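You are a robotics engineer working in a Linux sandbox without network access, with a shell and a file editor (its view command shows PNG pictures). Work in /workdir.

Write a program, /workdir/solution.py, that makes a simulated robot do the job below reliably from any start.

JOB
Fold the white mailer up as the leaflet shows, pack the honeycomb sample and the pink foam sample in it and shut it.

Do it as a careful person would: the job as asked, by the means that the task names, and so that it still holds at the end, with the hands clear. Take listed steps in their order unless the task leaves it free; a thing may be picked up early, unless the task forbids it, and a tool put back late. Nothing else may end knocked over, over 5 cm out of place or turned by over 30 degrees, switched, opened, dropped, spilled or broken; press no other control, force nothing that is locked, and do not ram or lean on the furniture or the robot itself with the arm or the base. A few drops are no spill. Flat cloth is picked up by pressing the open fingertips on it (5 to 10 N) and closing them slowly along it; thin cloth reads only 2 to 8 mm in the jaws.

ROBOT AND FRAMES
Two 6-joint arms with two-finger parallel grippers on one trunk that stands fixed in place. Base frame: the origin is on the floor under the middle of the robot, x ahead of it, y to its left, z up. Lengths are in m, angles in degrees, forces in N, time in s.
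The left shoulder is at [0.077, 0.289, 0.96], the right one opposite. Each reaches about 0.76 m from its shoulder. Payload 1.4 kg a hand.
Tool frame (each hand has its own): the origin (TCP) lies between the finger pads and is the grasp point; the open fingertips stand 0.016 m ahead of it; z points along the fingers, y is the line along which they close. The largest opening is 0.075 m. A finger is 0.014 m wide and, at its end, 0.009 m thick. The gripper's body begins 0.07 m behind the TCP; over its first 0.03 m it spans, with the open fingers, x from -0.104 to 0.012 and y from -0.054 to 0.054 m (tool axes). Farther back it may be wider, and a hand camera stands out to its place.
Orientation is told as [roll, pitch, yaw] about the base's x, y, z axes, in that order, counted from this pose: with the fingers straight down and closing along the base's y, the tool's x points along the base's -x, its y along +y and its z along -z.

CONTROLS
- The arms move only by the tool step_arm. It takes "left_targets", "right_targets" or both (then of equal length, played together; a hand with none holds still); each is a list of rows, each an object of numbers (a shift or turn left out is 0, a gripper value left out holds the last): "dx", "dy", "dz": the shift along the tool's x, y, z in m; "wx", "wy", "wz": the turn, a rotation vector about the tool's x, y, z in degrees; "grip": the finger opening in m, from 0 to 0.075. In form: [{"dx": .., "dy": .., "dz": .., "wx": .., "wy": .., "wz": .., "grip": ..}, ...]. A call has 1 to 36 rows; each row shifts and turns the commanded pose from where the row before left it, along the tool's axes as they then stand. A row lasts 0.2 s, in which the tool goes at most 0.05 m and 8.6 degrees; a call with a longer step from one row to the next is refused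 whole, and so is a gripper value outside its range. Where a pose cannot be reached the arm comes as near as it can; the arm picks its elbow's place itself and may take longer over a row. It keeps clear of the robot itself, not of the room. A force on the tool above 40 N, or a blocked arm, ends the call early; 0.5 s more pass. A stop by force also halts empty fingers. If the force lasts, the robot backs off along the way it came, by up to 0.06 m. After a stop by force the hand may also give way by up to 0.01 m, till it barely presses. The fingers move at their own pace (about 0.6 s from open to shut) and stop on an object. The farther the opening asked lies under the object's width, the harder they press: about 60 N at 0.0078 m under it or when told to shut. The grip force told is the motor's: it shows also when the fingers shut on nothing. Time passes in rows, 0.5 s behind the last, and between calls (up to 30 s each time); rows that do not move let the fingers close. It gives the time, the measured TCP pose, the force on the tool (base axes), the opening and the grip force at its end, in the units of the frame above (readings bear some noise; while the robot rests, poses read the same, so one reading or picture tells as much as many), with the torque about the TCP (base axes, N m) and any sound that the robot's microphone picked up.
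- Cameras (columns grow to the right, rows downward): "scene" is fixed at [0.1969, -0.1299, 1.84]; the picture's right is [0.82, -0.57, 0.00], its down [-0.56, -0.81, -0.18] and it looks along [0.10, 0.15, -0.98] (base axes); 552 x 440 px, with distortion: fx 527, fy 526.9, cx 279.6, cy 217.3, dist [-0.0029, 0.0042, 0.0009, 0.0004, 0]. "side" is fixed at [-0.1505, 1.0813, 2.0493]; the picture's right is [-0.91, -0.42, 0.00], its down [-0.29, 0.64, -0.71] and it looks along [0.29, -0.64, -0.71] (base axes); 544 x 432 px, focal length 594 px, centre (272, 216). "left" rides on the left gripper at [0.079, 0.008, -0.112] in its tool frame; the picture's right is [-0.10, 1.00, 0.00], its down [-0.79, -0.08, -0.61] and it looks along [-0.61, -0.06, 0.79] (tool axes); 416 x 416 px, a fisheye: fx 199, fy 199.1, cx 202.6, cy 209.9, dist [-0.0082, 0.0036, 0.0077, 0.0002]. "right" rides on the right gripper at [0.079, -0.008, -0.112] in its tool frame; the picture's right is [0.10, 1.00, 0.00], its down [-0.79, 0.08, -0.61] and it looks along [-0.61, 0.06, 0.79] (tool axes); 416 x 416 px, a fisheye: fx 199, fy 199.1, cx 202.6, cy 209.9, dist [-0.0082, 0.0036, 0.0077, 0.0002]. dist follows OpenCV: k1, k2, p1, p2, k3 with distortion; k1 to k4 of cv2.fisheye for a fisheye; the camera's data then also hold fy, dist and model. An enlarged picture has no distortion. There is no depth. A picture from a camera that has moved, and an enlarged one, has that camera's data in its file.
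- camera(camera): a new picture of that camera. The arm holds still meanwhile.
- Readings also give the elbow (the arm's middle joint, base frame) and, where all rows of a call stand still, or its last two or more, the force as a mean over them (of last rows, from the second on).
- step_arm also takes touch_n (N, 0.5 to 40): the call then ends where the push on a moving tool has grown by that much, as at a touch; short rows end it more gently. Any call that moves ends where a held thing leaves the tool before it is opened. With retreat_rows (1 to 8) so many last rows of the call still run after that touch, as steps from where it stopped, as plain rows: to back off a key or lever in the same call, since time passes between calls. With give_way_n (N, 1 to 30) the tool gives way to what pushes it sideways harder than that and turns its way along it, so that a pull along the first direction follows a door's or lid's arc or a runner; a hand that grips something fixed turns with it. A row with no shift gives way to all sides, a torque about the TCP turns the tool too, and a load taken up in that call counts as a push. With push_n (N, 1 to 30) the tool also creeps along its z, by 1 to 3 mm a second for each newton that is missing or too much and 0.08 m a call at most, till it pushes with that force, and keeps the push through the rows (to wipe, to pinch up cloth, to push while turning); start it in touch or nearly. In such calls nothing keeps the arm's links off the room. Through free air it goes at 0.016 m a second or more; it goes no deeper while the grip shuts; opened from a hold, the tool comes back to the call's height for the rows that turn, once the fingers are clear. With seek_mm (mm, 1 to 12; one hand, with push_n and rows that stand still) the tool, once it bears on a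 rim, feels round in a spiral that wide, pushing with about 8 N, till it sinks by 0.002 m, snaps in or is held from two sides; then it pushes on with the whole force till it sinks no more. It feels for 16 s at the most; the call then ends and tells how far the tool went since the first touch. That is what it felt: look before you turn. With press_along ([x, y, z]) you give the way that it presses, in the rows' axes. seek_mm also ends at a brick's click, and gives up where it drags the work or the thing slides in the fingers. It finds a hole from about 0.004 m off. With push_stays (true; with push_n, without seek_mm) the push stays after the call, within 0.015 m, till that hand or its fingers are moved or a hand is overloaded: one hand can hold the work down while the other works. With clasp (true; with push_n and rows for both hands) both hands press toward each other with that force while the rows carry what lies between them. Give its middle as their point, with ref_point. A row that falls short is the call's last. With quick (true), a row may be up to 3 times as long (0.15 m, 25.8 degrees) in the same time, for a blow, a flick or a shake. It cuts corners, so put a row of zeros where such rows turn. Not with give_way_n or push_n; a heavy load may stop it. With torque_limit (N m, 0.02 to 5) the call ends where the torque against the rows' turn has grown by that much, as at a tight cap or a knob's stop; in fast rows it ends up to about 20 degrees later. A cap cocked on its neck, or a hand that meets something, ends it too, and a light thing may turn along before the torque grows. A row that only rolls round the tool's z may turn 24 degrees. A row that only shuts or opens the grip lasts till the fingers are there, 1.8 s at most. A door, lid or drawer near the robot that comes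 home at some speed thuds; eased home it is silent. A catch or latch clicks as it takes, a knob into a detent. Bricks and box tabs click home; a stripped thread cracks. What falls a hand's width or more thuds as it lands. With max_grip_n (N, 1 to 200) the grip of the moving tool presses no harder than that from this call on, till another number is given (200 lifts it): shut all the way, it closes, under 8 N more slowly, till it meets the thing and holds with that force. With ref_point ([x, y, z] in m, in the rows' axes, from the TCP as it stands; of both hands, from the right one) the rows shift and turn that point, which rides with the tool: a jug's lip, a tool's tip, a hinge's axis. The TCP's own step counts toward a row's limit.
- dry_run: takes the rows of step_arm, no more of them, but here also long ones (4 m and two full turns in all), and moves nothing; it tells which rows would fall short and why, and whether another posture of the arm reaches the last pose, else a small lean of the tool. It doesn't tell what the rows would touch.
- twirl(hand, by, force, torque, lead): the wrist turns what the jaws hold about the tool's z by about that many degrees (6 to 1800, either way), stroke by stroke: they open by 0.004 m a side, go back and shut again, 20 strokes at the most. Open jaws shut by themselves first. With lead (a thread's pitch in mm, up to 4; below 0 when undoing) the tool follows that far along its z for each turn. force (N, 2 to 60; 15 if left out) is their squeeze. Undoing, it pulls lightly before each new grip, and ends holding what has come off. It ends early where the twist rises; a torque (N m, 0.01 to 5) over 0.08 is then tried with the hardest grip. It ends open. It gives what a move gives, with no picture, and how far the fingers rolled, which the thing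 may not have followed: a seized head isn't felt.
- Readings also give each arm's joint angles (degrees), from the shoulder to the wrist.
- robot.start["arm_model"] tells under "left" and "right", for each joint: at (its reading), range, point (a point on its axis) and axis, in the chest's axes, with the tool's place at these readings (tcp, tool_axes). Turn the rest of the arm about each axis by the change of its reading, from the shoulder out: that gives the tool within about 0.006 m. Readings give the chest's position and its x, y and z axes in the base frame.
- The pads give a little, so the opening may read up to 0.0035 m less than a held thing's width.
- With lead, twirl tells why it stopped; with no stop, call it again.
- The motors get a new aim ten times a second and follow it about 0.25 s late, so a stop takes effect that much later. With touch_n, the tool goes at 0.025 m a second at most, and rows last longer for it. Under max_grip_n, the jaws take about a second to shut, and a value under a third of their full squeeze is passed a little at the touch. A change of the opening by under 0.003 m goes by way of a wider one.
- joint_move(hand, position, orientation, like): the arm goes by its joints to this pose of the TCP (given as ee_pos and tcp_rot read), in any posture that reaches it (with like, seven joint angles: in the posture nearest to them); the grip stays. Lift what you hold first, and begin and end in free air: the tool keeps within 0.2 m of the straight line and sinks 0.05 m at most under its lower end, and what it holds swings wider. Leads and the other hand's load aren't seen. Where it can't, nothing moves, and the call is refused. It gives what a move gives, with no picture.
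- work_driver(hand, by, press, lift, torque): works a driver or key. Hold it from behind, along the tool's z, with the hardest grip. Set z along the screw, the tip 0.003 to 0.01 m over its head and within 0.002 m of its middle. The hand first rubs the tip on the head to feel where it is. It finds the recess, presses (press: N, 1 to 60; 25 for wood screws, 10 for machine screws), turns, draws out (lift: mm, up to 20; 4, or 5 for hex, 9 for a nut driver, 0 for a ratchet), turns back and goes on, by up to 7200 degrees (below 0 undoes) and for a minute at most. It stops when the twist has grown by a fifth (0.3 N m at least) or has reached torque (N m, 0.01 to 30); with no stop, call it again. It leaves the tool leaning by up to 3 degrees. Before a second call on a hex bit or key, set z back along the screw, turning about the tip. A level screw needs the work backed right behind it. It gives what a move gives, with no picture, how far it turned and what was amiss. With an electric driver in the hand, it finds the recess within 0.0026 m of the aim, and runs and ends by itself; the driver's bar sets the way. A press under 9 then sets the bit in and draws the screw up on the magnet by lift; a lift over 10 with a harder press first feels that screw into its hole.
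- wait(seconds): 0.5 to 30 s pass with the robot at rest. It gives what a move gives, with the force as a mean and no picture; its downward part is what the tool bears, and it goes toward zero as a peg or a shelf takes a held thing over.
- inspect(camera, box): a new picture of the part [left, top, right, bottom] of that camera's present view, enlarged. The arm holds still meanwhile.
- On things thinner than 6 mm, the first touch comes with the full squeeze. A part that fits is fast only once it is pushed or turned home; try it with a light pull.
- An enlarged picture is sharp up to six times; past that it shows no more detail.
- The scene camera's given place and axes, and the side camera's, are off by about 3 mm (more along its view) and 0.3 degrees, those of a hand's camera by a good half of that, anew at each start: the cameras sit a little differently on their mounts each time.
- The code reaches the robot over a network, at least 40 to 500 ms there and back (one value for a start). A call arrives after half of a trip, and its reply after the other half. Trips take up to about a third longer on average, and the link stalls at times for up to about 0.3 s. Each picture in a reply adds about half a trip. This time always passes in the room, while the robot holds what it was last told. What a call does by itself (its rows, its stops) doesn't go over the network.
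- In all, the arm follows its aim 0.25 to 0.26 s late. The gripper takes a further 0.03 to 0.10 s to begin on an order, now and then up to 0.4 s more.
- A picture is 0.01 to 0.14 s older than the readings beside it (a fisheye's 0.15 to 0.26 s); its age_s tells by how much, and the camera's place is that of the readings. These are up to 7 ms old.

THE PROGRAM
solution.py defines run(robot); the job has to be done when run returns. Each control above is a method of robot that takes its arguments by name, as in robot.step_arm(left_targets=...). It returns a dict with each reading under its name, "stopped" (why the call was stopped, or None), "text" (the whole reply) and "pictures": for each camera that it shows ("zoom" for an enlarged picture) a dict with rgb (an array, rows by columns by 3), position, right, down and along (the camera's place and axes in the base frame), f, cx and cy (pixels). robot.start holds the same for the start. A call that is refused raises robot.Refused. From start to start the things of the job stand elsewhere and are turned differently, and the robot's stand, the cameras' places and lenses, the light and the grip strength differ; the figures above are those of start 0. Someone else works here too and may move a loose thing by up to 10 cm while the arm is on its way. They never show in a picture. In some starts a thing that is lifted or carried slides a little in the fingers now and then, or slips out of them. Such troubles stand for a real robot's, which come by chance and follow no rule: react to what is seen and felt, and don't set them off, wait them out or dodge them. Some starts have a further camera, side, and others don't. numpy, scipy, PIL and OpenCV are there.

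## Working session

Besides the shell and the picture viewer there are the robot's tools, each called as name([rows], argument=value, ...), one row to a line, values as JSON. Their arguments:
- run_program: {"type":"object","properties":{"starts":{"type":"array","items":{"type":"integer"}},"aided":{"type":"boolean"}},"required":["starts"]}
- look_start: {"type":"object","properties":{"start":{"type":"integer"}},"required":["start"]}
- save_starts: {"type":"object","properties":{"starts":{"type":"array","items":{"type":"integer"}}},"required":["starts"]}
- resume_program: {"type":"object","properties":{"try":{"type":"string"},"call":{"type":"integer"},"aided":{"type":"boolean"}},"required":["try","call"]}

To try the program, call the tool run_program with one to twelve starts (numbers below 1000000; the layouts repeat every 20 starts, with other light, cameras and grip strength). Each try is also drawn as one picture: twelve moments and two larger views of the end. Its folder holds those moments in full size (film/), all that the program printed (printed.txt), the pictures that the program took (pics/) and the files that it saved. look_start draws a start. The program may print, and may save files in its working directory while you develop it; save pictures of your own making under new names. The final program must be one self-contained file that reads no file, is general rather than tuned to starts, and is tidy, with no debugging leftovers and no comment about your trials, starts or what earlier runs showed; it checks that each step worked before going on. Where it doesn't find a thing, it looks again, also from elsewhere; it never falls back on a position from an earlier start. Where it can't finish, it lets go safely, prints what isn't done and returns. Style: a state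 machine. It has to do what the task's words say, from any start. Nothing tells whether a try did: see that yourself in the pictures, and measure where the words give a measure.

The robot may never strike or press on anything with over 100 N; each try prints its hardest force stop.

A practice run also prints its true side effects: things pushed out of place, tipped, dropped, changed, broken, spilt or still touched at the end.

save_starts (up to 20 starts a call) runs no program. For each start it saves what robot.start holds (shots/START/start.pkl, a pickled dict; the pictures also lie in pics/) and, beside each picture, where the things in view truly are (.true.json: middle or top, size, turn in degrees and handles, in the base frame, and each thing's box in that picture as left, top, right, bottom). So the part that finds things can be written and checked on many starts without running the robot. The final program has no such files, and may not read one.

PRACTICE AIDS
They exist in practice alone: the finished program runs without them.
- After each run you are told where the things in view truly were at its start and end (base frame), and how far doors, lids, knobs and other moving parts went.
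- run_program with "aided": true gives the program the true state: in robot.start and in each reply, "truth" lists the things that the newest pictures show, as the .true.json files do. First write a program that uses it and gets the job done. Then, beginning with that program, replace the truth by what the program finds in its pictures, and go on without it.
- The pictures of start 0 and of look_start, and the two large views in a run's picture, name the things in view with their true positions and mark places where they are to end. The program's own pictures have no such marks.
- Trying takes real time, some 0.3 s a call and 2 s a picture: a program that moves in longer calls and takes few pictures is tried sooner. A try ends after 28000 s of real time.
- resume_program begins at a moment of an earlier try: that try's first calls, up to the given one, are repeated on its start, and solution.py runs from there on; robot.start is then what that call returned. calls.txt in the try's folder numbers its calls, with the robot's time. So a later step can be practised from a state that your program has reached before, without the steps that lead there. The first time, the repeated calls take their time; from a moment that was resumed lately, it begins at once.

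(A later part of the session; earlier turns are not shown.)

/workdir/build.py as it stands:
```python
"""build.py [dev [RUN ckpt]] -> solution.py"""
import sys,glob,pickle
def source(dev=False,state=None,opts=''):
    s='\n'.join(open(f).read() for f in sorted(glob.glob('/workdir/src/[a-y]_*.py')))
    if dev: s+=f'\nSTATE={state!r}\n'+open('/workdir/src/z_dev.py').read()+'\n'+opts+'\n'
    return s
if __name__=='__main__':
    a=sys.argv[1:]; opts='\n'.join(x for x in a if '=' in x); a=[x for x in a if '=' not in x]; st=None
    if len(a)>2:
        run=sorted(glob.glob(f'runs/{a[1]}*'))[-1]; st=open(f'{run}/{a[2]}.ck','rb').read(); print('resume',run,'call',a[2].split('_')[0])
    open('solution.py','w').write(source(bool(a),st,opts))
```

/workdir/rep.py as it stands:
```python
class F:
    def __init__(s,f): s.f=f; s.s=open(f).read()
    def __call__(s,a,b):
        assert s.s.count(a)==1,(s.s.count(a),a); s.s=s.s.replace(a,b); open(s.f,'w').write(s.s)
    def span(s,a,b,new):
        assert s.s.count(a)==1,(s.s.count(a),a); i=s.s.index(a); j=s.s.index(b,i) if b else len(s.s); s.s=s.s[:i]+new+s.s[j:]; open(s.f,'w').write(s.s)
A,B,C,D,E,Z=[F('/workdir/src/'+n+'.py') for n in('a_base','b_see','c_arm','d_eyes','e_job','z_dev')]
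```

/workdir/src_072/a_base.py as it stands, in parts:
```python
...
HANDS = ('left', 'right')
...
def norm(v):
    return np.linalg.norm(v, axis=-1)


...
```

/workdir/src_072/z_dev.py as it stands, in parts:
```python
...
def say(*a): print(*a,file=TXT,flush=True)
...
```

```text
truly, parts that move: white mailer left front ear turns from 90 (shut) to 0 (open) degrees: -0 at the start, -23 to 139.2 on the way, 89.4 at the end; white mailer left inner wall turns from 90 (shut) to 0 (open) degrees: -0 at the start, -0 to 111.5 on the way, 97.9 at the end; white mailer left wall top turns from 90 (shut) to 0 (open) degrees: -0 at the start, -0 to 98.2 on the way, 81.3 at the end; white mailer left outer wall turns from 90 (shut) to 0 (open) degrees: -0 at the start, -0 to 90.3 on the way, 89.6 at the end; white mailer right inner wall turns from 90 (shut) to 0 (open) degrees: -0 at the start, -0 to 110.8 on the way, 97.5 at the end; white mailer right wall top turns from 90 (shut) to 0 (open) degrees: -0 at the start, -0 to 99.3 on the way, 81.7 at the end; white mailer right front ear turns from 90 (shut) to 0 (open) degrees: -0 at the start, -23 to 144.5 on the way, 89.4 at the end; white mailer right outer wall turns from 90 (shut) to 0 (open) degrees: -0 at the start, -0.1 to 90.4 on the way, 89.6 at the end
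The mailer is folded, packed and shut.

start 215: the program ran to its end; ended at 1401 s after 618 calls; force stops 0; side effects: none; picture: runs/075_start215/film.png
truly, at the start (base frame, m): white mailer middle [0.373, 0.06, 0.741], turned -62.0 degrees; honeycomb sample middle [0.566, -0.186, 0.749], turned 129.0 degrees; white mailer inside top [0.377, 0.062, 0.743], turned -62.0 degrees; pink foam sample middle [0.445, -0.225, 0.748], turned 125.0 degrees; white mailer left front ear middle [0.248, 0.127, 0.741], turned to -0.0 degrees (shut 90.0, open 0.0); white mailer left outer wall middle [0.314, 0.174, 0.741], turned to -0.0 degrees (shut 90.0, open 0.0); white mailer front wall middle [0.302, 0.023, 0.741], turned to 0.0 degrees (shut 90.0, open 0.0); white mailer left wall top middle [0.299, 0.203, 0.741], turned to -0.0 degrees (shut 90.0, open 0.0); white mailer left inner wall middle [0.284, 0.231, 0.741], turned to -0.0 degrees (shut 90.0, open 0.0); white mailer left back ear middle [0.389, 0.201, 0.741], turned to 0.0 degrees (shut 90.0, open 0.0); white mailer back wall middle [0.445, 0.098, 0.741], turned to -0.0 degrees (shut 90.0, open 0.0); white mailer right front ear middle [0.358, -0.081, 0.741], turned to -0.0 degrees (shut 90.0, open 0.0); white mailer left lid wing middle [0.465, 0.231, 0.741], turned to 0.0 degrees (shut 90.0, open 0.0); white mailer right outer wall middle [0.433, -0.053, 0.741], turned to -0.0 degrees (shut 90.0, open 0.0); white mailer right inner wall middle [0.463, -0.11, 0.741], turned to -0.0 degrees (shut 90.0, open 0.0); white mailer lid middle [0.515, 0.135, 0.741], turned to -0.0 degrees (shut 90.0, open 0.0)
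truly, at the end (base frame, m): white mailer middle [0.391, 0.113, 0.741], turned -86.0 degrees; honeycomb sample middle [0.39, 0.112, 0.752], turned -85.0 degrees; white mailer inside top [0.395, 0.113, 0.743], turned -86.0 degrees; pink foam sample middle [0.393, 0.113, 0.769], turned -84.0 degrees; white mailer left wall top middle [0.385, 0.208, 0.801], turned to 81.8 degrees (shut 90.0, open 0.0); white mailer right wall top middle [0.397, 0.018, 0.801], turned to 81.5 degrees (shut 90.0, open 0.0); white mailer left outer wall middle [0.385, 0.211, 0.771], turned to 89.6 degrees (shut 90.0, open 0.0); white mailer right outer wall middle [0.397, 0.015, 0.771], turned to 89.6 degrees (shut 90.0, open 0.0); white mailer right front ear middle [0.368, 0.016, 0.77], turned to 89.4 degrees (shut 90.0, open 0.0); white mailer left inner wall middle [0.385, 0.204, 0.773], turned to 97.5 degrees (shut 90.0, open 0.0); white mailer right inner wall middle [0.397, 0.022, 0.773], turned to 97.7 degrees (shut 90.0, open 0.0); white mailer left front ear middle [0.356, 0.206, 0.77], turned to 89.4 degrees (shut 90.0, open 0.0); white mailer left lid wing middle [0.387, 0.198, 0.777], turned to 94.1 degrees (shut 90.0, open 0.0); white mailer left back ear middle [0.413, 0.21, 0.769], turned to 89.5 degrees (shut 90.0, open 0.0); white mailer right lid wing middle [0.398, 0.028, 0.777], turned to 94.2 degrees (shut 90.0, open 0.0); white mailer right back ear middle [0.426, 0.02, 0.769], turned to 89.5 degrees (shut 90.0, open 0.0)
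truly, parts that move: white mailer left front ear turns from 90 (shut) to 0 (open) degrees: -0 at the start, -20.6 to 144.9 on the way, 89.4 at the end; white mailer left outer wall turns from 90 (shut) to 0 (open) degrees: -0 at the start, -0 to 90.4 on the way, 89.6 at the end; white mailer front wall turns from 90 (shut) to 0 (open) degrees: 0 at the start, 0 to 145.4 on the way, 89.1 at the end; white mailer left wall top turns from 90 (shut) to 0 (open) degrees: -0 at the start, -0 to 99.3 on the way, 81.8 at the end; white mailer left inner wall turns from 90 (shut) to 0 (open) degrees: -0 at the start, -0 to 110.6 on the way, 97.5 at the end; white mailer left back ear turns from 90 (shut) to 0 (open) degrees: 0 at the start, -1.2 to 140.2 on the way, 89.5 at the end; white mailer back wall turns from 90 (shut) to 0 (open) degrees: -0 at the start, -0 to 138.3 on the way, 91 at the end; white mailer right front ear turns from 90 (shut) to 0 (open) degrees: -0 at the start, -20.6 to 138.3 on the way, 89.4 at the end
The mailer is folded, packed and shut.

start 216: the program ran to its end; ended at 1421 s after 667 calls; force stops 0; side effects: none; picture: runs/075_start216/film.png
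truly, at the start (base frame, m): white mailer middle [0.399, 0.236, 0.741], turned -107.0 degrees; honeycomb sample middle [0.455, -0.013, 0.749], turned 161.0 degrees; white mailer inside top [0.403, 0.234, 0.743], turned -107.0 degrees; pink foam sample middle [0.483, -0.174, 0.748], turned 93.0 degrees; white mailer front wall middle [0.322, 0.259, 0.741], turned to 0.0 degrees (shut 90.0, open 0.0); white mailer left front ear middle [0.357, 0.371, 0.741], turned to -0.0 degrees (shut 90.0, open 0.0); white mailer right front ear middle [0.289, 0.146, 0.741], turned to -0.0 degrees (shut 90.0, open 0.0); white mailer left outer wall middle [0.436, 0.358, 0.741], turned to -0.0 degrees (shut 90.0, open 0.0); white mailer left wall top middle [0.445, 0.39, 0.741], turned to -0.0 degrees (shut 90.0, open 0.0); white mailer back wall middle [0.477, 0.212, 0.741], turned to -0.0 degrees (shut 90.0, open 0.0); white mailer right outer wall middle [0.363, 0.113, 0.741], turned to -0.0 degrees (shut 90.0, open 0.0); white mailer left back ear middle [0.509, 0.325, 0.741], turned to 0.0 degrees (shut 90.0, open 0.0); white mailer left inner wall middle [0.454, 0.42, 0.741], turned to -0.0 degrees (shut 90.0, open 0.0); white mailer right wall top middle [0.353, 0.081, 0.741], turned to -0.0 degrees (shut 90.0, open 0.0); white mailer right back ear middle [0.442, 0.1, 0.741], turned to 0.0 degrees (shut 90.0, open 0.0); white mailer right inner wall middle [0.344, 0.051, 0.741], turned to -0.0 degrees (shut 90.0, open 0.0)
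truly, at the end (base frame, m): white mailer middle [0.379, 0.111, 0.741], turned -86.0 degrees; honeycomb sample middle [0.377, 0.114, 0.752], turned -85.0 degrees; white mailer inside top [0.383, 0.111, 0.743], turned -86.0 degrees; white mailer left wall top middle [0.372, 0.206, 0.801], turned to 81.5 degrees (shut 90.0, open 0.0); white mailer right wall top middle [0.385, 0.016, 0.801], turned to 80.8 degrees (shut 90.0, open 0.0); white mailer left outer wall middle [0.372, 0.209, 0.771], turned to 89.6 degrees (shut 90.0, open 0.0); white mailer right outer wall middle [0.385, 0.012, 0.771], turned to 89.6 degrees (shut 90.0, open 0.0); white mailer left front ear middle [0.343, 0.204, 0.77], turned to 89.4 degrees (shut 90.0, open 0.0); white mailer left inner wall middle [0.373, 0.202, 0.773], turned to 97.7 degrees (shut 90.0, open 0.0); white mailer right front ear middle [0.356, 0.014, 0.77], turned to 89.4 degrees (shut 90.0, open 0.0); white mailer right inner wall middle [0.385, 0.019, 0.773], turned to 98.4 degrees (shut 90.0, open 0.0); white mailer left lid wing middle [0.375, 0.196, 0.777], turned to 95.3 degrees (shut 90.0, open 0.0); white mailer left back ear middle [0.401, 0.207, 0.769], turned to 89.5 degrees (shut 90.0, open 0.0); white mailer right lid wing middle [0.386, 0.025, 0.777], turned to 91.7 degrees (shut 90.0, open 0.0); white mailer right back ear middle [0.413, 0.018, 0.769], turned to 89.5 degrees (shut 90.0, open 0.0); white mailer lid middle [0.379, 0.111, 0.798], turned to 91.8 degrees (shut 90.0, open 0.0)
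truly, parts that move: white mailer front wall turns from 90 (shut) to 0 (open) degrees: 0 at the start, 0 to 144.5 on the way, 89.4 at the end; white mailer left front ear turns from 90 (shut) to 0 (open) degrees: -0 at the start, -18.1 to 148.4 on the way, 89.4 at the end; white mailer right front ear turns from 90 (shut) to 0 (open) degrees: -0 at the start, -18.1 to 142.3 on the way, 89.4 at the end; white mailer left outer wall turns from 90 (shut) to 0 (open) degrees: -0 at the start, -0 to 90.4 on the way, 89.6 at the end; white mailer left wall top turns from 90 (shut) to 0 (open) degrees: -0 at the start, -0 to 99.4 on the way, 81.5 at the end; white mailer back wall turns from 90 (shut) to 0 (open) degrees: -0 at the start, -0 to 138.2 on the way, 90.8 at the end; white mailer right outer wall turns from 90 (shut) to 0 (open) degrees: -0 at the start, -0.1 to 90.3 on the way, 89.6 at the end; white mailer left back ear turns from 90 (shut) to 0 (open) degrees: 0 at the start, -1.2 to 144 on the way, 89.5 at the end
The mailer is folded, packed and shut.

start 217: the program ran to its end; ended at 1691 s after 708 calls; force stops 1, the hardest at 40 N; side effects: none; picture: runs/075_start217/film.png
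truly, at the start (base frame, m): white mailer middle [0.335, 0.203, 0.741], turned -83.0 degrees; honeycomb sample middle [0.384, -0.205, 0.749], turned -142.0 degrees; white mailer inside top [0.338, 0.204, 0.743], turned -83.0 degrees; pink foam sample middle [0.404, -0.076, 0.748], turned 30.0 degrees; white mailer back wall middle [0.415, 0.214, 0.741], turned to -0.0 degrees (shut 90.0, open 0.0); white mailer front wall middle [0.254, 0.193, 0.741], turned to 0.0 degrees (shut 90.0, open 0.0); white mailer left outer wall middle [0.318, 0.33, 0.741], turned to -0.0 degrees (shut 90.0, open 0.0); glue pot middle [0.596, -0.55, 1.009], turned 90.0 degrees; white mailer right outer wall middle [0.351, 0.076, 0.741], turned to -0.0 degrees (shut 90.0, open 0.0); white mailer left back ear middle [0.399, 0.33, 0.741], turned to 0.0 degrees (shut 90.0, open 0.0); white mailer left front ear middle [0.241, 0.31, 0.741], turned to -0.0 degrees (shut 90.0, open 0.0); white mailer right back ear middle [0.428, 0.097, 0.741], turned to 0.0 degrees (shut 90.0, open 0.0); white mailer right front ear middle [0.27, 0.077, 0.741], turned to -0.0 degrees (shut 90.0, open 0.0); white mailer left wall top middle [0.314, 0.363, 0.741], turned to -0.0 degrees (shut 90.0, open 0.0); white mailer lid middle [0.494, 0.224, 0.741], turned to -0.0 degrees (shut 90.0, open 0.0); white mailer right wall top middle [0.355, 0.044, 0.741], turned to -0.0 degrees (shut 90.0, open 0.0)
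truly, at the end (base frame, m): white mailer middle [0.381, 0.128, 0.741], turned -89.0 degrees; honeycomb sample middle [0.388, 0.133, 0.752], turned -86.0 degrees; white mailer inside top [0.385, 0.128, 0.743], turned -89.0 degrees; pink foam sample middle [0.388, 0.139, 0.769], turned 93.0 degrees; white mailer left wall top middle [0.379, 0.223, 0.801], turned to 81.0 degrees (shut 90.0, open 0.0); white mailer right wall top middle [0.383, 0.033, 0.801], turned to 81.8 degrees (shut 90.0, open 0.0); white mailer left outer wall middle [0.379, 0.227, 0.771], turned to 89.6 degrees (shut 90.0, open 0.0); white mailer right outer wall middle [0.383, 0.03, 0.771], turned to 89.6 degrees (shut 90.0, open 0.0); white mailer left inner wall middle [0.379, 0.219, 0.773], turned to 98.2 degrees (shut 90.0, open 0.0); white mailer left front ear middle [0.35, 0.223, 0.77], turned to 89.4 degrees (shut 90.0, open 0.0); white mailer left lid wing middle [0.38, 0.213, 0.779], turned to 95.3 degrees (shut 90.0, open 0.0); white mailer right inner wall middle [0.383, 0.037, 0.773], turned to 97.4 degrees (shut 90.0, open 0.0); white mailer right front ear middle [0.353, 0.032, 0.77], turned to 89.4 degrees (shut 90.0, open 0.0); white mailer left back ear middle [0.408, 0.224, 0.769], turned to 89.5 degrees (shut 90.0, open 0.0); white mailer right lid wing middle [0.383, 0.043, 0.779], turned to 95.1 degrees (shut 90.0, open 0.0); white mailer right back ear middle [0.411, 0.033, 0.769], turned to 89.5 degrees (shut 90.0, open 0.0)
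truly, parts that move: white mailer back wall turns from 90 (shut) to 0 (open) degrees: -0 at the start, -0 to 138.2 on the way, 90.7 at the end; white mailer front wall turns from 90 (shut) to 0 (open) degrees: 0 at the start, 0 to 145.9 on the way, 89.2 at the end; white mailer left outer wall turns from 90 (shut) to 0 (open) degrees: -0 at the start, -0 to 90.4 on the way, 89.6 at the end; white mailer right outer wall turns from 90 (shut) to 0 (open) degrees: -0 at the start, -0.1 to 90 on the way, 89.6 at the end; white mailer left back ear turns from 90 (shut) to 0 (open) degrees: 0 at the start, -1.2 to 143 on the way, 89.5 at the end; white mailer left front ear turns from 90 (shut) to 0 (open) degrees: -0 at the start, -21.8 to 148.6 on the way, 89.4 at the end; white mailer right back ear turns from 90 (shut) to 0 (open) degrees: 0 at the start, -5.3 to 139.8 on the way, 89.5 at the end; white mailer right front ear turns from 90 (shut) to 0 (open) degrees: -0 at the start, -21.8 to 144.9 on the way, 89.4 at the end
fold_side left: the arms are held back
fold_side right: stopped in row 4 (right hand): the force on the tool passed its limit at 40 N (the readings are from after the stop); the commanded pose is now the measured one
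The mailer is folded, packed and shut.

start 218: the program ran to its end; ended at 1532 s after 664 calls; force stops 1, the hardest at 40 N; side effects: none; picture: runs/075_start218/film.png
truly, at the start (base frame, m): white mailer middle [0.456, 0.037, 0.741], turned -74.0 degrees; honeycomb sample middle [0.381, -0.276, 0.749], turned -162.0 degrees; white mailer inside top [0.46, 0.038, 0.743], turned -74.0 degrees; pink foam sample middle [0.539, -0.329, 0.748], turned -54.0 degrees; white mailer left inner wall middle [0.404, 0.223, 0.741], turned to -0.0 degrees (shut 90.0, open 0.0); white mailer left wall top middle [0.413, 0.192, 0.741], turned to -0.0 degrees (shut 90.0, open 0.0); white mailer left outer wall middle [0.421, 0.16, 0.741], turned to -0.0 degrees (shut 90.0, open 0.0); white mailer left front ear middle [0.348, 0.128, 0.741], turned to -0.0 degrees (shut 90.0, open 0.0); white mailer left back ear middle [0.501, 0.171, 0.741], turned to 0.0 degrees (shut 90.0, open 0.0); white mailer left lid wing middle [0.581, 0.185, 0.741], turned to 0.0 degrees (shut 90.0, open 0.0); glue pot middle [0.696, -0.65, 1.009], turned 90.0 degrees
truly, at the end (base frame, m): white mailer middle [0.391, 0.118, 0.741], turned -84.0 degrees; honeycomb sample middle [0.403, 0.121, 0.752], turned -84.0 degrees; white mailer inside top [0.395, 0.119, 0.743], turned -84.0 degrees; pink foam sample middle [0.399, 0.121, 0.769], turned 96.0 degrees; white mailer right wall top middle [0.401, 0.024, 0.801], turned to 81.4 degrees (shut 90.0, open 0.0); white mailer left wall top middle [0.382, 0.213, 0.801], turned to 81.2 degrees (shut 90.0, open 0.0); white mailer right outer wall middle [0.402, 0.02, 0.771], turned to 89.6 degrees (shut 90.0,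 open 0.0); white mailer left outer wall middle [0.381, 0.216, 0.771], turned to 89.6 degrees (shut 90.0, open 0.0); white mailer right inner wall middle [0.401, 0.028, 0.773], turned to 97.9 degrees (shut 90.0, open 0.0); white mailer right lid wing middle [0.402, 0.033, 0.777], turned to 93.7 degrees (shut 90.0, open 0.0); white mailer left front ear middle [0.352, 0.21, 0.77], turned to 89.4 degrees (shut 90.0, open 0.0); white mailer left inner wall middle [0.382, 0.209, 0.773], turned to 98.0 degrees (shut 90.0, open 0.0); white mailer right back ear middle [0.43, 0.027, 0.769], turned to 89.5 degrees (shut 90.0, open 0.0); white mailer left lid wing middle [0.384, 0.203, 0.777], turned to 95.3 degrees (shut 90.0, open 0.0); white mailer left back ear middle [0.41, 0.216, 0.769], turned to 89.5 degrees (shut 90.0, open 0.0); white mailer lid middle [0.392, 0.119, 0.798], turned to 91.8 degrees (shut 90.0, open 0.0)
truly, parts that move: white mailer left inner wall turns from 90 (shut) to 0 (open) degrees: -0 at the start, -0 to 110.5 on the way, 98 at the end; white mailer left wall top turns from 90 (shut) to 0 (open) degrees: -0 at the start, -0.2 to 99.2 on the way, 81.2 at the end; white mailer left outer wall turns from 90 (shut) to 0 (open) degrees: -0 at the start, -0 to 90.3 on the way, 89.6 at the end; white mailer left front ear turns from 90 (shut) to 0 (open) degrees: -0 at the start, -19.9 to 141.5 on the way, 89.4 at the end; white mailer left back ear turns from 90 (shut) to 0 (open) degrees: 0 at the start, -1.3 to 142.8 on the way, 89.5 at the end; white mailer left lid wing turns from 90 (shut) to 0 (open) degrees: 0 at the start, -0.8 to 159.4 on the way, 95.3 at the end; white mailer right front ear turns from 90 (shut) to 0 (open) degrees: -0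 at the start, -19.9 to 139 on the way, 89.4 at the end; white mailer front wall turns from 90 (shut) to 0 (open) degrees: 0 at the start, 0 to 145.2 on the way, 89.2 at the end
pack honeycomb: stopped in row 3 (right hand): the force on the tool passed its limit at 40 N (the readings are from after the stop); the commanded pose is now the measured one
The mailer is folded, packed and shut.

start 219: the program ran to its end; ended at 1507 s after 646 calls; force stops 0; side effects: none; picture: runs/075_start219/film.png
truly, at the start (base frame, m): white mailer middle [0.319, 0.122, 0.741], turned -91.0 degrees; honeycomb sample middle [0.42, -0.144, 0.749], turned 72.0 degrees; white mailer inside top [0.323, 0.122, 0.743], turned -91.0 degrees; pink foam sample middle [0.605, -0.082, 0.748], turned 38.0 degrees; white mailer front wall middle [0.238, 0.123, 0.741], turned to -0.0 degrees (shut 90.0, open 0.0); white mailer back wall middle [0.4, 0.121, 0.741], turned to -0.0 degrees (shut 90.0, open 0.0); white mailer left outer wall middle [0.32, 0.25, 0.741], turned to -0.0 degrees (shut 90.0, open 0.0); white mailer left front ear middle [0.241, 0.24, 0.741], turned to -0.0 degrees (shut 90.0, open 0.0); white mailer left back ear middle [0.4, 0.238, 0.741], turned to 0.0 degrees (shut 90.0, open 0.0); white mailer left wall top middle [0.321, 0.283, 0.741], turned to -0.0 degrees (shut 90.0, open 0.0); white mailer right outer wall middle [0.318, -0.006, 0.741], turned to -0.0 degrees (shut 90.0, open 0.0); white mailer right front ear middle [0.238, 0.005, 0.741], turned to -0.0 degrees (shut 90.0, open 0.0); white mailer left inner wall middle [0.321, 0.315, 0.741], turned to -0.0 degrees (shut 90.0, open 0.0); white mailer right back ear middle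 [0.397, 0.004, 0.741], turned to 0.0 degrees (shut 90.0, open 0.0); white mailer lid middle [0.48, 0.12, 0.741], turned to -0.0 degrees (shut 90.0, open 0.0); white mailer right wall top middle [0.317, -0.039, 0.741], turned to -0.0 degrees (shut 90.0, open 0.0)
truly, at the end (base frame, m): white mailer middle [0.386, 0.114, 0.741], turned -86.0 degrees; honeycomb sample middle [0.385, 0.118, 0.752], turned 94.0 degrees; white mailer inside top [0.39, 0.114, 0.743], turned -86.0 degrees; pink foam sample middle [0.388, 0.119, 0.769], turned 93.0 degrees; white mailer right wall top middle [0.392, 0.019, 0.801], turned to 80.6 degrees (shut 90.0, open 0.0); white mailer left wall top middle [0.38, 0.209, 0.801], turned to 81.5 degrees (shut 90.0, open 0.0); white mailer right outer wall middle [0.392, 0.016, 0.771], turned to 89.6 degrees (shut 90.0, open 0.0); white mailer right front ear middle [0.363, 0.017, 0.77], turned to 89.4 degrees (shut 90.0, open 0.0); white mailer right inner wall middle [0.392, 0.023, 0.773], turned to 98.6 degrees (shut 90.0, open 0.0); white mailer left outer wall middle [0.38, 0.212, 0.771], turned to 89.6 degrees (shut 90.0, open 0.0); white mailer right lid wing middle [0.393, 0.029, 0.777], turned to 95.2 degrees (shut 90.0, open 0.0); white mailer right back ear middle [0.42, 0.021, 0.769], turned to 89.5 degrees (shut 90.0, open 0.0); white mailer left front ear middle [0.351, 0.207, 0.77], turned to 89.4 degrees (shut 90.0, open 0.0); white mailer left inner wall middle [0.38, 0.205, 0.773], turned to 97.7 degrees (shut 90.0, open 0.0); white mailer left lid wing middle [0.382, 0.199, 0.777], turned to 95.5 degrees (shut 90.0, open 0.0); white mailer left back ear middle [0.408, 0.211, 0.769], turned to 89.5 degrees (shut 90.0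, open 0.0)
truly, parts that move: white mailer front wall turns from 90 (shut) to 0 (open) degrees: -0 at the start, -0 to 144.8 on the way, 89.1 at the end; white mailer back wall turns from 90 (shut) to 0 (open) degrees: -0 at the start, -0 to 138.4 on the way, 90.9 at the end; white mailer left outer wall turns from 90 (shut) to 0 (open) degrees: -0 at the start, -0 to 90.4 on the way, 89.6 at the end; white mailer left front ear turns from 90 (shut) to 0 (open) degrees: -0 at the start, -18.9 to 150.1 on the way, 89.4 at the end; white mailer left back ear turns from 90 (shut) to 0 (open) degrees: 0 at the start, -1.2 to 141.5 on the way, 89.5 at the end; white mailer left wall top turns from 90 (shut) to 0 (open) degrees: -0 at the start, -0 to 99.3 on the way, 81.5 at the end; white mailer right outer wall turns from 90 (shut) to 0 (open) degrees: -0 at the start, -0.1 to 90 on the way, 89.6 at the end; white mailer right front ear turns from 90 (shut) to 0 (open) degrees: -0 at the start, -18.9 to 142.4 on the way, 89.4 at the end
The mailer is folded, packed and shut.

start 228: the program ran to its end; ended at 1437 s after 635 calls; force stops 0; side effects: none; picture: runs/075_start228/film.png
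truly, at the start (base frame, m): white mailer middle [0.336, 0.141, 0.741], turned -88.0 degrees; honeycomb sample middle [0.268, -0.161, 0.749], turned -103.0 degrees; white mailer inside top [0.34, 0.141, 0.743], turned -88.0 degrees; pink foam sample middle [0.372, -0.289, 0.748], turned 164.0 degrees; white mailer right inner wall middle [0.343, -0.052, 0.741], turned to -0.0 degrees (shut 90.0, open 0.0); white mailer front wall middle [0.256, 0.138, 0.741], turned to 0.0 degrees (shut 90.0, open 0.0); white mailer right outer wall middle [0.34, 0.013, 0.741], turned to -0.0 degrees (shut 90.0, open 0.0); white mailer right front ear middle [0.261, 0.021, 0.741], turned to -0.0 degrees (shut 90.0, open 0.0); white mailer right wall top middle [0.342, -0.02, 0.741], turned to -0.0 degrees (shut 90.0, open 0.0); white mailer back wall middle [0.417, 0.143, 0.741], turned to -0.0 degrees (shut 90.0, open 0.0); white mailer right back ear middle [0.42, 0.026, 0.741], turned to 0.0 degrees (shut 90.0, open 0.0); white mailer left front ear middle [0.253, 0.255, 0.741], turned to -0.0 degrees (shut 90.0, open 0.0); white mailer left outer wall middle [0.332, 0.269, 0.741], turned to -0.0 degrees (shut 90.0, open 0.0); white mailer left back ear middle [0.412, 0.261, 0.741], turned to 0.0 degrees (shut 90.0, open 0.0); white mailer lid middle [0.497, 0.146, 0.741], turned to -0.0 degrees (shut 90.0, open 0.0); white mailer right lid wing middle [0.5, 0.037, 0.741], turned to 0.0 degrees (shut 90.0, open 0.0)
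truly, at the end (base frame, m): white mailer middle [0.385, 0.113, 0.741], turned -85.0 degrees; honeycomb sample middle [0.385, 0.115, 0.752], turned -85.0 degrees; white mailer inside top [0.389, 0.114, 0.743], turned -85.0 degrees; pink foam sample middle [0.387, 0.114, 0.769], turned -85.0 degrees; white mailer right wall top middle [0.393, 0.018, 0.801], turned to 81.2 degrees (shut 90.0, open 0.0); white mailer left wall top middle [0.377, 0.208, 0.801], turned to 80.8 degrees (shut 90.0, open 0.0); white mailer right outer wall middle [0.393, 0.015, 0.771], turned to 89.6 degrees (shut 90.0, open 0.0); white mailer left outer wall middle [0.377, 0.211, 0.771], turned to 89.6 degrees (shut 90.0, open 0.0); white mailer right inner wall middle [0.393, 0.022, 0.773], turned to 98.0 degrees (shut 90.0, open 0.0); white mailer right lid wing middle [0.393, 0.029, 0.777], turned to 95.3 degrees (shut 90.0, open 0.0); white mailer right back ear middle [0.421, 0.021, 0.769], turned to 89.5 degrees (shut 90.0, open 0.0); white mailer left front ear middle [0.348, 0.206, 0.77], turned to 89.4 degrees (shut 90.0, open 0.0); white mailer left inner wall middle [0.377, 0.204, 0.773], turned to 98.4 degrees (shut 90.0, open 0.0); white mailer left back ear middle [0.405, 0.21, 0.769], turned to 89.5 degrees (shut 90.0, open 0.0); white mailer left lid wing middle [0.379, 0.198, 0.777], turned to 95.9 degrees (shut 90.0, open 0.0); white mailer lid middle [0.385, 0.113, 0.798], turned to 91.5 degrees (shut 90.0, open 0.0)
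truly, parts that move: white mailer right inner wall turns from 90 (shut) to 0 (open) degrees: -0 at the start, -0 to 110.9 on the way, 98 at the end; white mailer front wall turns from 90 (shut) to 0 (open) degrees: 0 at the start, 0 to 143.2 on the way, 89.1 at the end; white mailer right outer wall turns from 90 (shut) to 0 (open) degrees: -0 at the start, -0.1 to 90 on the way, 89.6 at the end; white mailer right front ear turns from 90 (shut) to 0 (open) degrees: -0 at the start, -14.3 to 143.8 on the way, 89.4 at the end; white mailer right wall top turns from 90 (shut) to 0 (open) degrees: -0 at the start, -0 to 98.3 on the way, 81.2 at the end; white mailer back wall turns from 90 (shut) to 0 (open) degrees: -0 at the start, -0 to 138.2 on the way, 91.1 at the end; white mailer right back ear turns from 90 (shut) to 0 (open) degrees: 0 at the start, -5.3 to 143.3 on the way, 89.5 at the end; white mailer left front ear turns from 90 (shut) to 0 (open) degrees: -0 at the start, -14.3 to 144.1 on the way, 89.4 at the end
The mailer is folded, packed and shut.

start 229: the program ran to its end; ended at 1574 s after 680 calls; force stops 0; side effects: none; picture: runs/075_start229/film.png
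truly, at the start (base frame, m): white mailer middle [0.285, 0.219, 0.741], turned -82.0 degrees; honeycomb sample middle [0.294, -0.115, 0.749], turned 53.0 degrees; white mailer inside top [0.289, 0.219, 0.743], turned -82.0 degrees; pink foam sample middle [0.484, 0.035, 0.748], turned 161.0 degrees; white mailer back wall middle [0.365, 0.231, 0.741], turned to -0.0 degrees (shut 90.0, open 0.0); white mailer left back ear middle [0.346, 0.347, 0.741], turned to 0.0 degrees (shut 90.0, open 0.0); glue pot middle [0.546, -0.5, 1.009], turned 90.0 degrees; white mailer lid middle [0.444, 0.242, 0.741], turned to -0.0 degrees (shut 90.0, open 0.0); white mailer left lid wing middle [0.428, 0.35, 0.741], turned to 0.0 degrees (shut 90.0, open 0.0); white mailer left outer wall middle [0.266, 0.345, 0.741], turned to -0.0 degrees (shut 90.0, open 0.0); rubber stamp middle [0.496, -0.68, 1.003], turned -90.0 degrees; white mailer left wall top middle [0.261, 0.378, 0.741], turned to -0.0 degrees (shut 90.0, open 0.0); white mailer left inner wall middle [0.256, 0.409, 0.741], turned to -0.0 degrees (shut 90.0, open 0.0); white mailer tuck flap middle [0.518, 0.254, 0.741], turned to -0.0 degrees (shut 90.0, open 0.0); white mailer front wall middle [0.205, 0.207, 0.741], turned to 0.0 degrees (shut 90.0, open 0.0); white mailer left front ear middle [0.189, 0.323, 0.741], turned to -0.0 degrees (shut 90.0, open 0.0)
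truly, at the end (base frame, m): white mailer middle [0.383, 0.156, 0.741], turned -86.0 degrees; honeycomb sample middle [0.387, 0.158, 0.752], turned 96.0 degrees; white mailer inside top [0.387, 0.157, 0.743], turned -86.0 degrees; pink foam sample middle [0.389, 0.166, 0.769], turned -84.0 degrees; white mailer left wall top middle [0.377, 0.251, 0.801], turned to 81.0 degrees (shut 90.0, open 0.0); white mailer right wall top middle [0.389, 0.061, 0.801], turned to 81.5 degrees (shut 90.0, open 0.0); white mailer left outer wall middle [0.377, 0.255, 0.771], turned to 89.6 degrees (shut 90.0, open 0.0); white mailer right outer wall middle [0.389, 0.058, 0.771], turned to 89.6 degrees (shut 90.0, open 0.0); white mailer left front ear middle [0.348, 0.249, 0.77], turned to 89.4 degrees (shut 90.0, open 0.0); white mailer left inner wall middle [0.378, 0.248, 0.773], turned to 98.2 degrees (shut 90.0, open 0.0); white mailer right inner wall middle [0.389, 0.065, 0.773], turned to 97.7 degrees (shut 90.0, open 0.0); white mailer right front ear middle [0.36, 0.06, 0.77], turned to 89.4 degrees (shut 90.0, open 0.0); white mailer left lid wing middle [0.379, 0.241, 0.777], turned to 96.2 degrees (shut 90.0, open 0.0); white mailer left back ear middle [0.406, 0.253, 0.769], turned to 89.5 degrees (shut 90.0, open 0.0); white mailer right back ear middle [0.418, 0.063, 0.769], turned to 89.5 degrees (shut 90.0, open 0.0); white mailer right lid wing middle [0.39, 0.072, 0.777], turned to 96.2 degrees (shut 90.0, open 0.0)
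truly, parts that move: white mailer back wall turns from 90 (shut) to 0 (open) degrees: -0 at the start, -0 to 138.3 on the way, 91 at the end; white mailer left back ear turns from 90 (shut) to 0 (open) degrees: 0 at the start, -1.3 to 139.3 on the way, 89.5 at the end; white mailer lid turns from 90 (shut) to 0 (open) degrees: -0 at the start, -4.1 to 91.7 on the way, 91.7 at the end; white mailer left lid wing turns from 90 (shut) to 0 (open) degrees: 0 at the start, 0 to 160.9 on the way, 96.2 at the end; white mailer left outer wall turns from 90 (shut) to 0 (open) degrees: -0 at the start, -0 to 90.4 on the way, 89.6 at the end; white mailer left wall top turns from 90 (shut) to 0 (open) degrees: -0 at the start, -0 to 99.6 on the way, 81 at the end; white mailer left inner wall turns from 90 (shut) to 0 (open) degrees: -0 at the start, -0 to 110.2 on the way, 98.2 at the end; white mailer tuck flap turns from 90 (shut) to 0 (open) degrees: -0 at the start, -0 to 124.8 on the way, 87.9 at the end
The mailer is folded, packed and shut.

start 230: the program ran to its end; ended at 1481 s after 674 calls; force stops 0; side effects: none; picture: runs/075_start230/film.png
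truly, at the start (base frame, m): white mailer middle [0.341, 0.286, 0.741], turned -58.0 degrees; honeycomb sample middle [0.454, -0.172, 0.749], turned 14.0 degrees; white mailer inside top [0.344, 0.288, 0.743], turned -58.0 degrees; pink foam sample middle [0.319, -0.073, 0.748], turned -7.0 degrees; glue pot middle [0.546, -0.5, 1.009], turned 90.0 degrees; rubber stamp middle [0.496, -0.68, 1.003], turned -90.0 degrees; white mailer front wall middle [0.273, 0.243, 0.741], turned to 0.0 degrees (shut 90.0, open 0.0); white mailer left front ear middle [0.211, 0.343, 0.741], turned to -0.0 degrees (shut 90.0, open 0.0); white mailer left outer wall middle [0.273, 0.394, 0.741], turned to -0.0 degrees (shut 90.0, open 0.0); white mailer right front ear middle [0.336, 0.144, 0.741], turned to -0.0 degrees (shut 90.0, open 0.0); white mailer back wall middle [0.41, 0.329, 0.741], turned to -0.0 degrees (shut 90.0, open 0.0); white mailer right outer wall middle [0.409, 0.177, 0.741], turned to -0.0 degrees (shut 90.0, open 0.0); white mailer left wall top middle [0.255, 0.422, 0.741], turned to -0.0 degrees (shut 90.0, open 0.0); white mailer left back ear middle [0.346, 0.428, 0.741], turned to 0.0 degrees (shut 90.0, open 0.0); white mailer right wall top middle [0.427, 0.15, 0.741], turned to -0.0 degrees (shut 90.0, open 0.0); white mailer left inner wall middle [0.238, 0.449, 0.741], turned to -0.0 degrees (shut 90.0, open 0.0)
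truly, at the end (base frame, m): white mailer middle [0.39, 0.152, 0.741], turned -88.0 degrees; honeycomb sample middle [0.401, 0.156, 0.752], turned 94.0 degrees; white mailer inside top [0.394, 0.152, 0.743], turned -88.0 degrees; pink foam sample middle [0.398, 0.155, 0.769], turned 95.0 degrees; white mailer right wall top middle [0.394, 0.056, 0.801], turned to 81.3 degrees (shut 90.0, open 0.0); white mailer left wall top middle [0.386, 0.247, 0.801], turned to 81.3 degrees (shut 90.0, open 0.0); white mailer right outer wall middle [0.394, 0.053, 0.771], turned to 89.6 degrees (shut 90.0, open 0.0); white mailer right front ear middle [0.365, 0.055, 0.77], turned to 89.4 degrees (shut 90.0, open 0.0); white mailer left outer wall middle [0.386, 0.25, 0.771], turned to 89.6 degrees (shut 90.0, open 0.0); white mailer right inner wall middle [0.394, 0.06, 0.773], turned to 97.9 degrees (shut 90.0, open 0.0); white mailer left front ear middle [0.357, 0.245, 0.77], turned to 89.4 degrees (shut 90.0, open 0.0); white mailer right lid wing middle [0.395, 0.067, 0.777], turned to 96.3 degrees (shut 90.0, open 0.0); white mailer left inner wall middle [0.387, 0.243, 0.773], turned to 98.0 degrees (shut 90.0, open 0.0); white mailer right back ear middle [0.423, 0.058, 0.769], turned to 89.5 degrees (shut 90.0, open 0.0); white mailer left lid wing middle [0.388, 0.237, 0.777], turned to 94.3 degrees (shut 90.0, open 0.0); white mailer left back ear middle [0.415, 0.248, 0.769], turned to 89.5 degrees (shut 90.0, open 0.0)
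truly, parts that move: white mailer front wall turns from 90 (shut) to 0 (open) degrees: 0 at the start, 0 to 146.1 on the way, 89.2 at the end; white mailer left front ear turns from 90 (shut) to 0 (open) degrees: -0 at the start, -22.5 to 144 on the way, 89.4 at the end; white mailer left outer wall turns from 90 (shut) to 0 (open) degrees: -0 at the start, -0 to 90.4 on the way, 89.6 at the end; white mailer right front ear turns from 90 (shut) to 0 (open) degrees: -0 at the start, -22.5 to 144.6 on the way, 89.4 at the end; white mailer back wall turns from 90 (shut) to 0 (open) degrees: -0 at the start, -0 to 137.6 on the way, 90.9 at the end; white mailer right outer wall turns from 90 (shut) to 0 (open) degrees: -0 at the start, -0.1 to 90 on the way, 89.6 at the end; white mailer left wall top turns from 90 (shut) to 0 (open) degrees: -0 at the start, -0 to 99.4 on the way, 81.3 at the end; white mailer left back ear turns from 90 (shut) to 0 (open) degrees: 0 at the start, -1.1 to 144.4 on the way, 89.5 at the end
The mailer is folded, packed and shut.

start 233: the program ran to its end; ended at 1372 s after 640 calls; force stops 0; side effects: none; picture: runs/075_start233/film.png
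truly, at the start (base frame, m): white mailer middle [0.28, 0.195, 0.741], turned -65.0 degrees; honeycomb sample middle [0.282, -0.213, 0.749], turned -83.0 degrees; white mailer inside top [0.284, 0.196, 0.743], turned -65.0 degrees; pink foam sample middle [0.462, -0.171, 0.748], turned 97.0 degrees; white mailer back wall middle [0.354, 0.229, 0.741], turned to -0.0 degrees (shut 90.0, open 0.0); white mailer lid middle [0.425, 0.263, 0.741], turned to -0.0 degrees (shut 90.0, open 0.0); white mailer right back ear middle [0.402, 0.122, 0.741], turned to 0.0 degrees (shut 90.0, open 0.0); white mailer right lid wing middle [0.472, 0.164, 0.741], turned to 0.0 degrees (shut 90.0, open 0.0); white mailer left back ear middle [0.303, 0.335, 0.741], turned to 0.0 degrees (shut 90.0, open 0.0); white mailer right outer wall middle [0.334, 0.079, 0.741], turned to -0.0 degrees (shut 90.0, open 0.0); white mailer left lid wing middle [0.38, 0.361, 0.741], turned to 0.0 degrees (shut 90.0, open 0.0); white mailer tuck flap middle [0.494, 0.295, 0.741], turned to -0.0 degrees (shut 90.0, open 0.0); white mailer left outer wall middle [0.226, 0.311, 0.741], turned to -0.0 degrees (shut 90.0, open 0.0); white mailer front wall middle [0.207, 0.161, 0.741], turned to 0.0 degrees (shut 90.0, open 0.0); white mailer right wall top middle [0.348, 0.049, 0.741], turned to -0.0 degrees (shut 90.0, open 0.0); glue pot middle [0.546, -0.6, 1.009], turned 90.0 degrees
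truly, at the end (base frame, m): white mailer middle [0.381, 0.116, 0.741], turned -86.0 degrees; honeycomb sample middle [0.38, 0.119, 0.752], turned -86.0 degrees; white mailer inside top [0.385, 0.116, 0.743], turned -86.0 degrees; pink foam sample middle [0.382, 0.123, 0.769], turned 94.0 degrees; white mailer right wall top middle [0.387, 0.021, 0.801], turned to 82.1 degrees (shut 90.0, open 0.0); white mailer left wall top middle [0.375, 0.211, 0.801], turned to 81.0 degrees (shut 90.0, open 0.0); white mailer right outer wall middle [0.387, 0.018, 0.771], turned to 89.6 degrees (shut 90.0, open 0.0); white mailer left outer wall middle [0.374, 0.215, 0.771], turned to 89.6 degrees (shut 90.0, open 0.0); white mailer right front ear middle [0.358, 0.019, 0.77], turned to 89.4 degrees (shut 90.0, open 0.0); white mailer right inner wall middle [0.387, 0.025, 0.773], turned to 97.2 degrees (shut 90.0, open 0.0); white mailer left front ear middle [0.345, 0.209, 0.77], turned to 89.4 degrees (shut 90.0, open 0.0); white mailer left inner wall middle [0.375, 0.207, 0.773], turned to 98.2 degrees (shut 90.0, open 0.0); white mailer right lid wing middle [0.388, 0.032, 0.777], turned to 96.5 degrees (shut 90.0, open 0.0); white mailer right back ear middle [0.416, 0.023, 0.769], turned to 89.5 degrees (shut 90.0, open 0.0); white mailer left lid wing middle [0.377, 0.201, 0.777], turned to 95.5 degrees (shut 90.0, open 0.0); white mailer left back ear middle [0.403, 0.213, 0.769], turned to 89.5 degrees (shut 90.0, open 0.0)
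truly, parts that move: white mailer back wall turns from 90 (shut) to 0 (open) degrees: -0 at the start, -0 to 138.2 on the way, 90.5 at the end; white mailer lid turns from 90 (shut) to 0 (open) degrees: -0 at the start, -2.3 to 92.2 on the way, 92.1 at the end; white mailer right back ear turns from 90 (shut) to 0 (open) degrees: 0 at the start, -5.3 to 145.7 on the way, 89.5 at the end; white mailer right lid wing turns from 90 (shut) to 0 (open) degrees: 0 at the start, -2.3 to 162.5 on the way, 96.5 at the end; white mailer left back ear turns from 90 (shut) to 0 (open) degrees: 0 at the start, -1.2 to 143.6 on the way, 89.5 at the end; white mailer right outer wall turns from 90 (shut) to 0 (open) degrees: -0 at the start, -0.1 to 90.4 on the way, 89.6 at the end; white mailer left lid wing turns from 90 (shut) to 0 (open) degrees: 0 at the start, -0.2 to 159.8 on the way, 95.5 at the end; white mailer tuck flap turns from 90 (shut) to 0 (open) degrees: -0 at the start, -0 to 122.6 on the way, 87.3 at the end
The mailer is folded, packed and shut.
```

```bash
cd /workdir; cat > endsheet.py <<'EOF'
import sys,glob,cv2,numpy as np
T=[]
for r in sorted(glob.glob(f'runs/{sys.argv[1]}_start*')):
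    Z=sorted(glob.glob(r+'/pics/*zoom*.png'),key=lambda f:int(f.split('/')[-1].split('_')[0]))
    for z in (Z[-2],Z[-1]) if len(sys.argv)<3 else (Z[int(sys.argv[2])],Z[-1]):
        im=cv2.imread(z); h,w=im.shape[:2]; s=min(h,w)*0.36; im=im[int(h/2-s):int(h/2+s),int(w/2-s):int(w/2+s)]
        im=cv2.resize(im,(260,260),interpolation=cv2.INTER_AREA); cv2.putText(im,r.split('start')[1],(5,22),0,.7,(0,255,255),2); T.append(im)
while len(T)%6: T.append(T[0]*0)
cv2.imwrite('v/a.png',np.vstack([np.hstack(T[i:i+6]) for i in range(0,len(T),6)]))
EOF
python endsheet.py 075 -3; for s in 212 217 218; do echo $s; awk '$4=="joint_move"{c++; if(c==3)printf "%s@%s ",$1-2,$2; next}{c=0}' runs/075_start$s/calls.txt; echo; done
```

```text
212
1@2.5 94@164.3 162@308.1 174@331.5 199@399.3 222@460.4 254@553.0 283@643.5 325@738.0 381@869.4 441@1000.2 564@1234.9 613@1333.1 661@1429.7 
217
1@3.1 72@148.2 138@309.2 150@336.3 175@411.6 198@478.9 228@579.2 257@676.5 300@780.0 364@925.0 406@1027.7 428@1075.6 551@1341.2 599@1452.0 641@1553.4 
218
1@2.8 54@104.1 125@276.7 137@301.3 162@373.6 185@439.5 219@539.0 248@634.2 302@765.6 358@896.8 503@1193.9 556@1306.0 600@1405.0 
```

View /workdir/v/a.png

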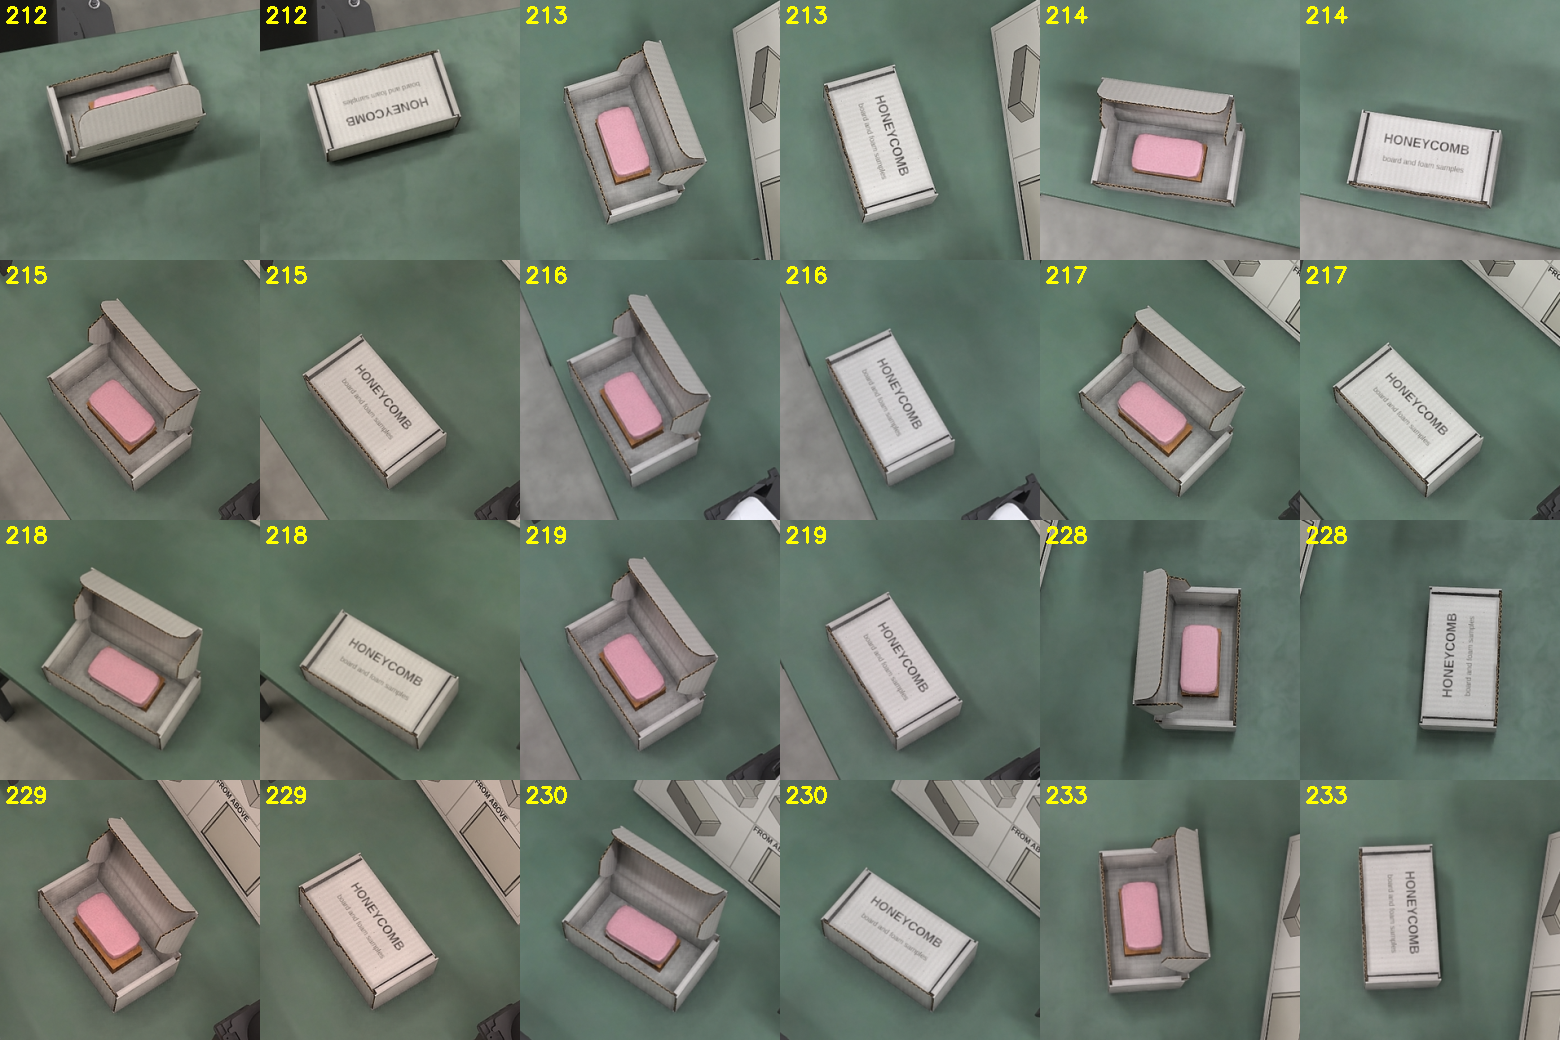

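```bash
cd /workdir && cat > /tmp/p.py <<'EOF'
from rep import *
Z("""g{a.opening:.1f}/{D["last"].get(h+"_gripper_force",0):.0f}')""","""g{a.opening:.1f}/{D["last"].get(h+"_gripper_force",0):.0f} W{norm(D["last"].get(h+"_wrist_force",[0])):.0f}')""")
Z("""    if t and (control not in('camera','inspect','joint_move','wait') or r.get('stopped')): say('   !',D['n'],str(t)[:150])""",
"""    if t and (control not in('camera','inspect','joint_move','wait') or r.get('stopped') or 'heard' in r['text']): say('   !',D['n'],control[:5],str(t)[:150])
    if r.get('stopped') and 'force' in r['stopped']: say('   F',*[(h,r[h+'_wrist_force'],r[h+'_joint angles']) for h in HANDS])""")
EOF
PYTHONPATH=. python /tmp/p.py && python build.py dev STOP="'pack foam'"
```

```text
(no output)
```

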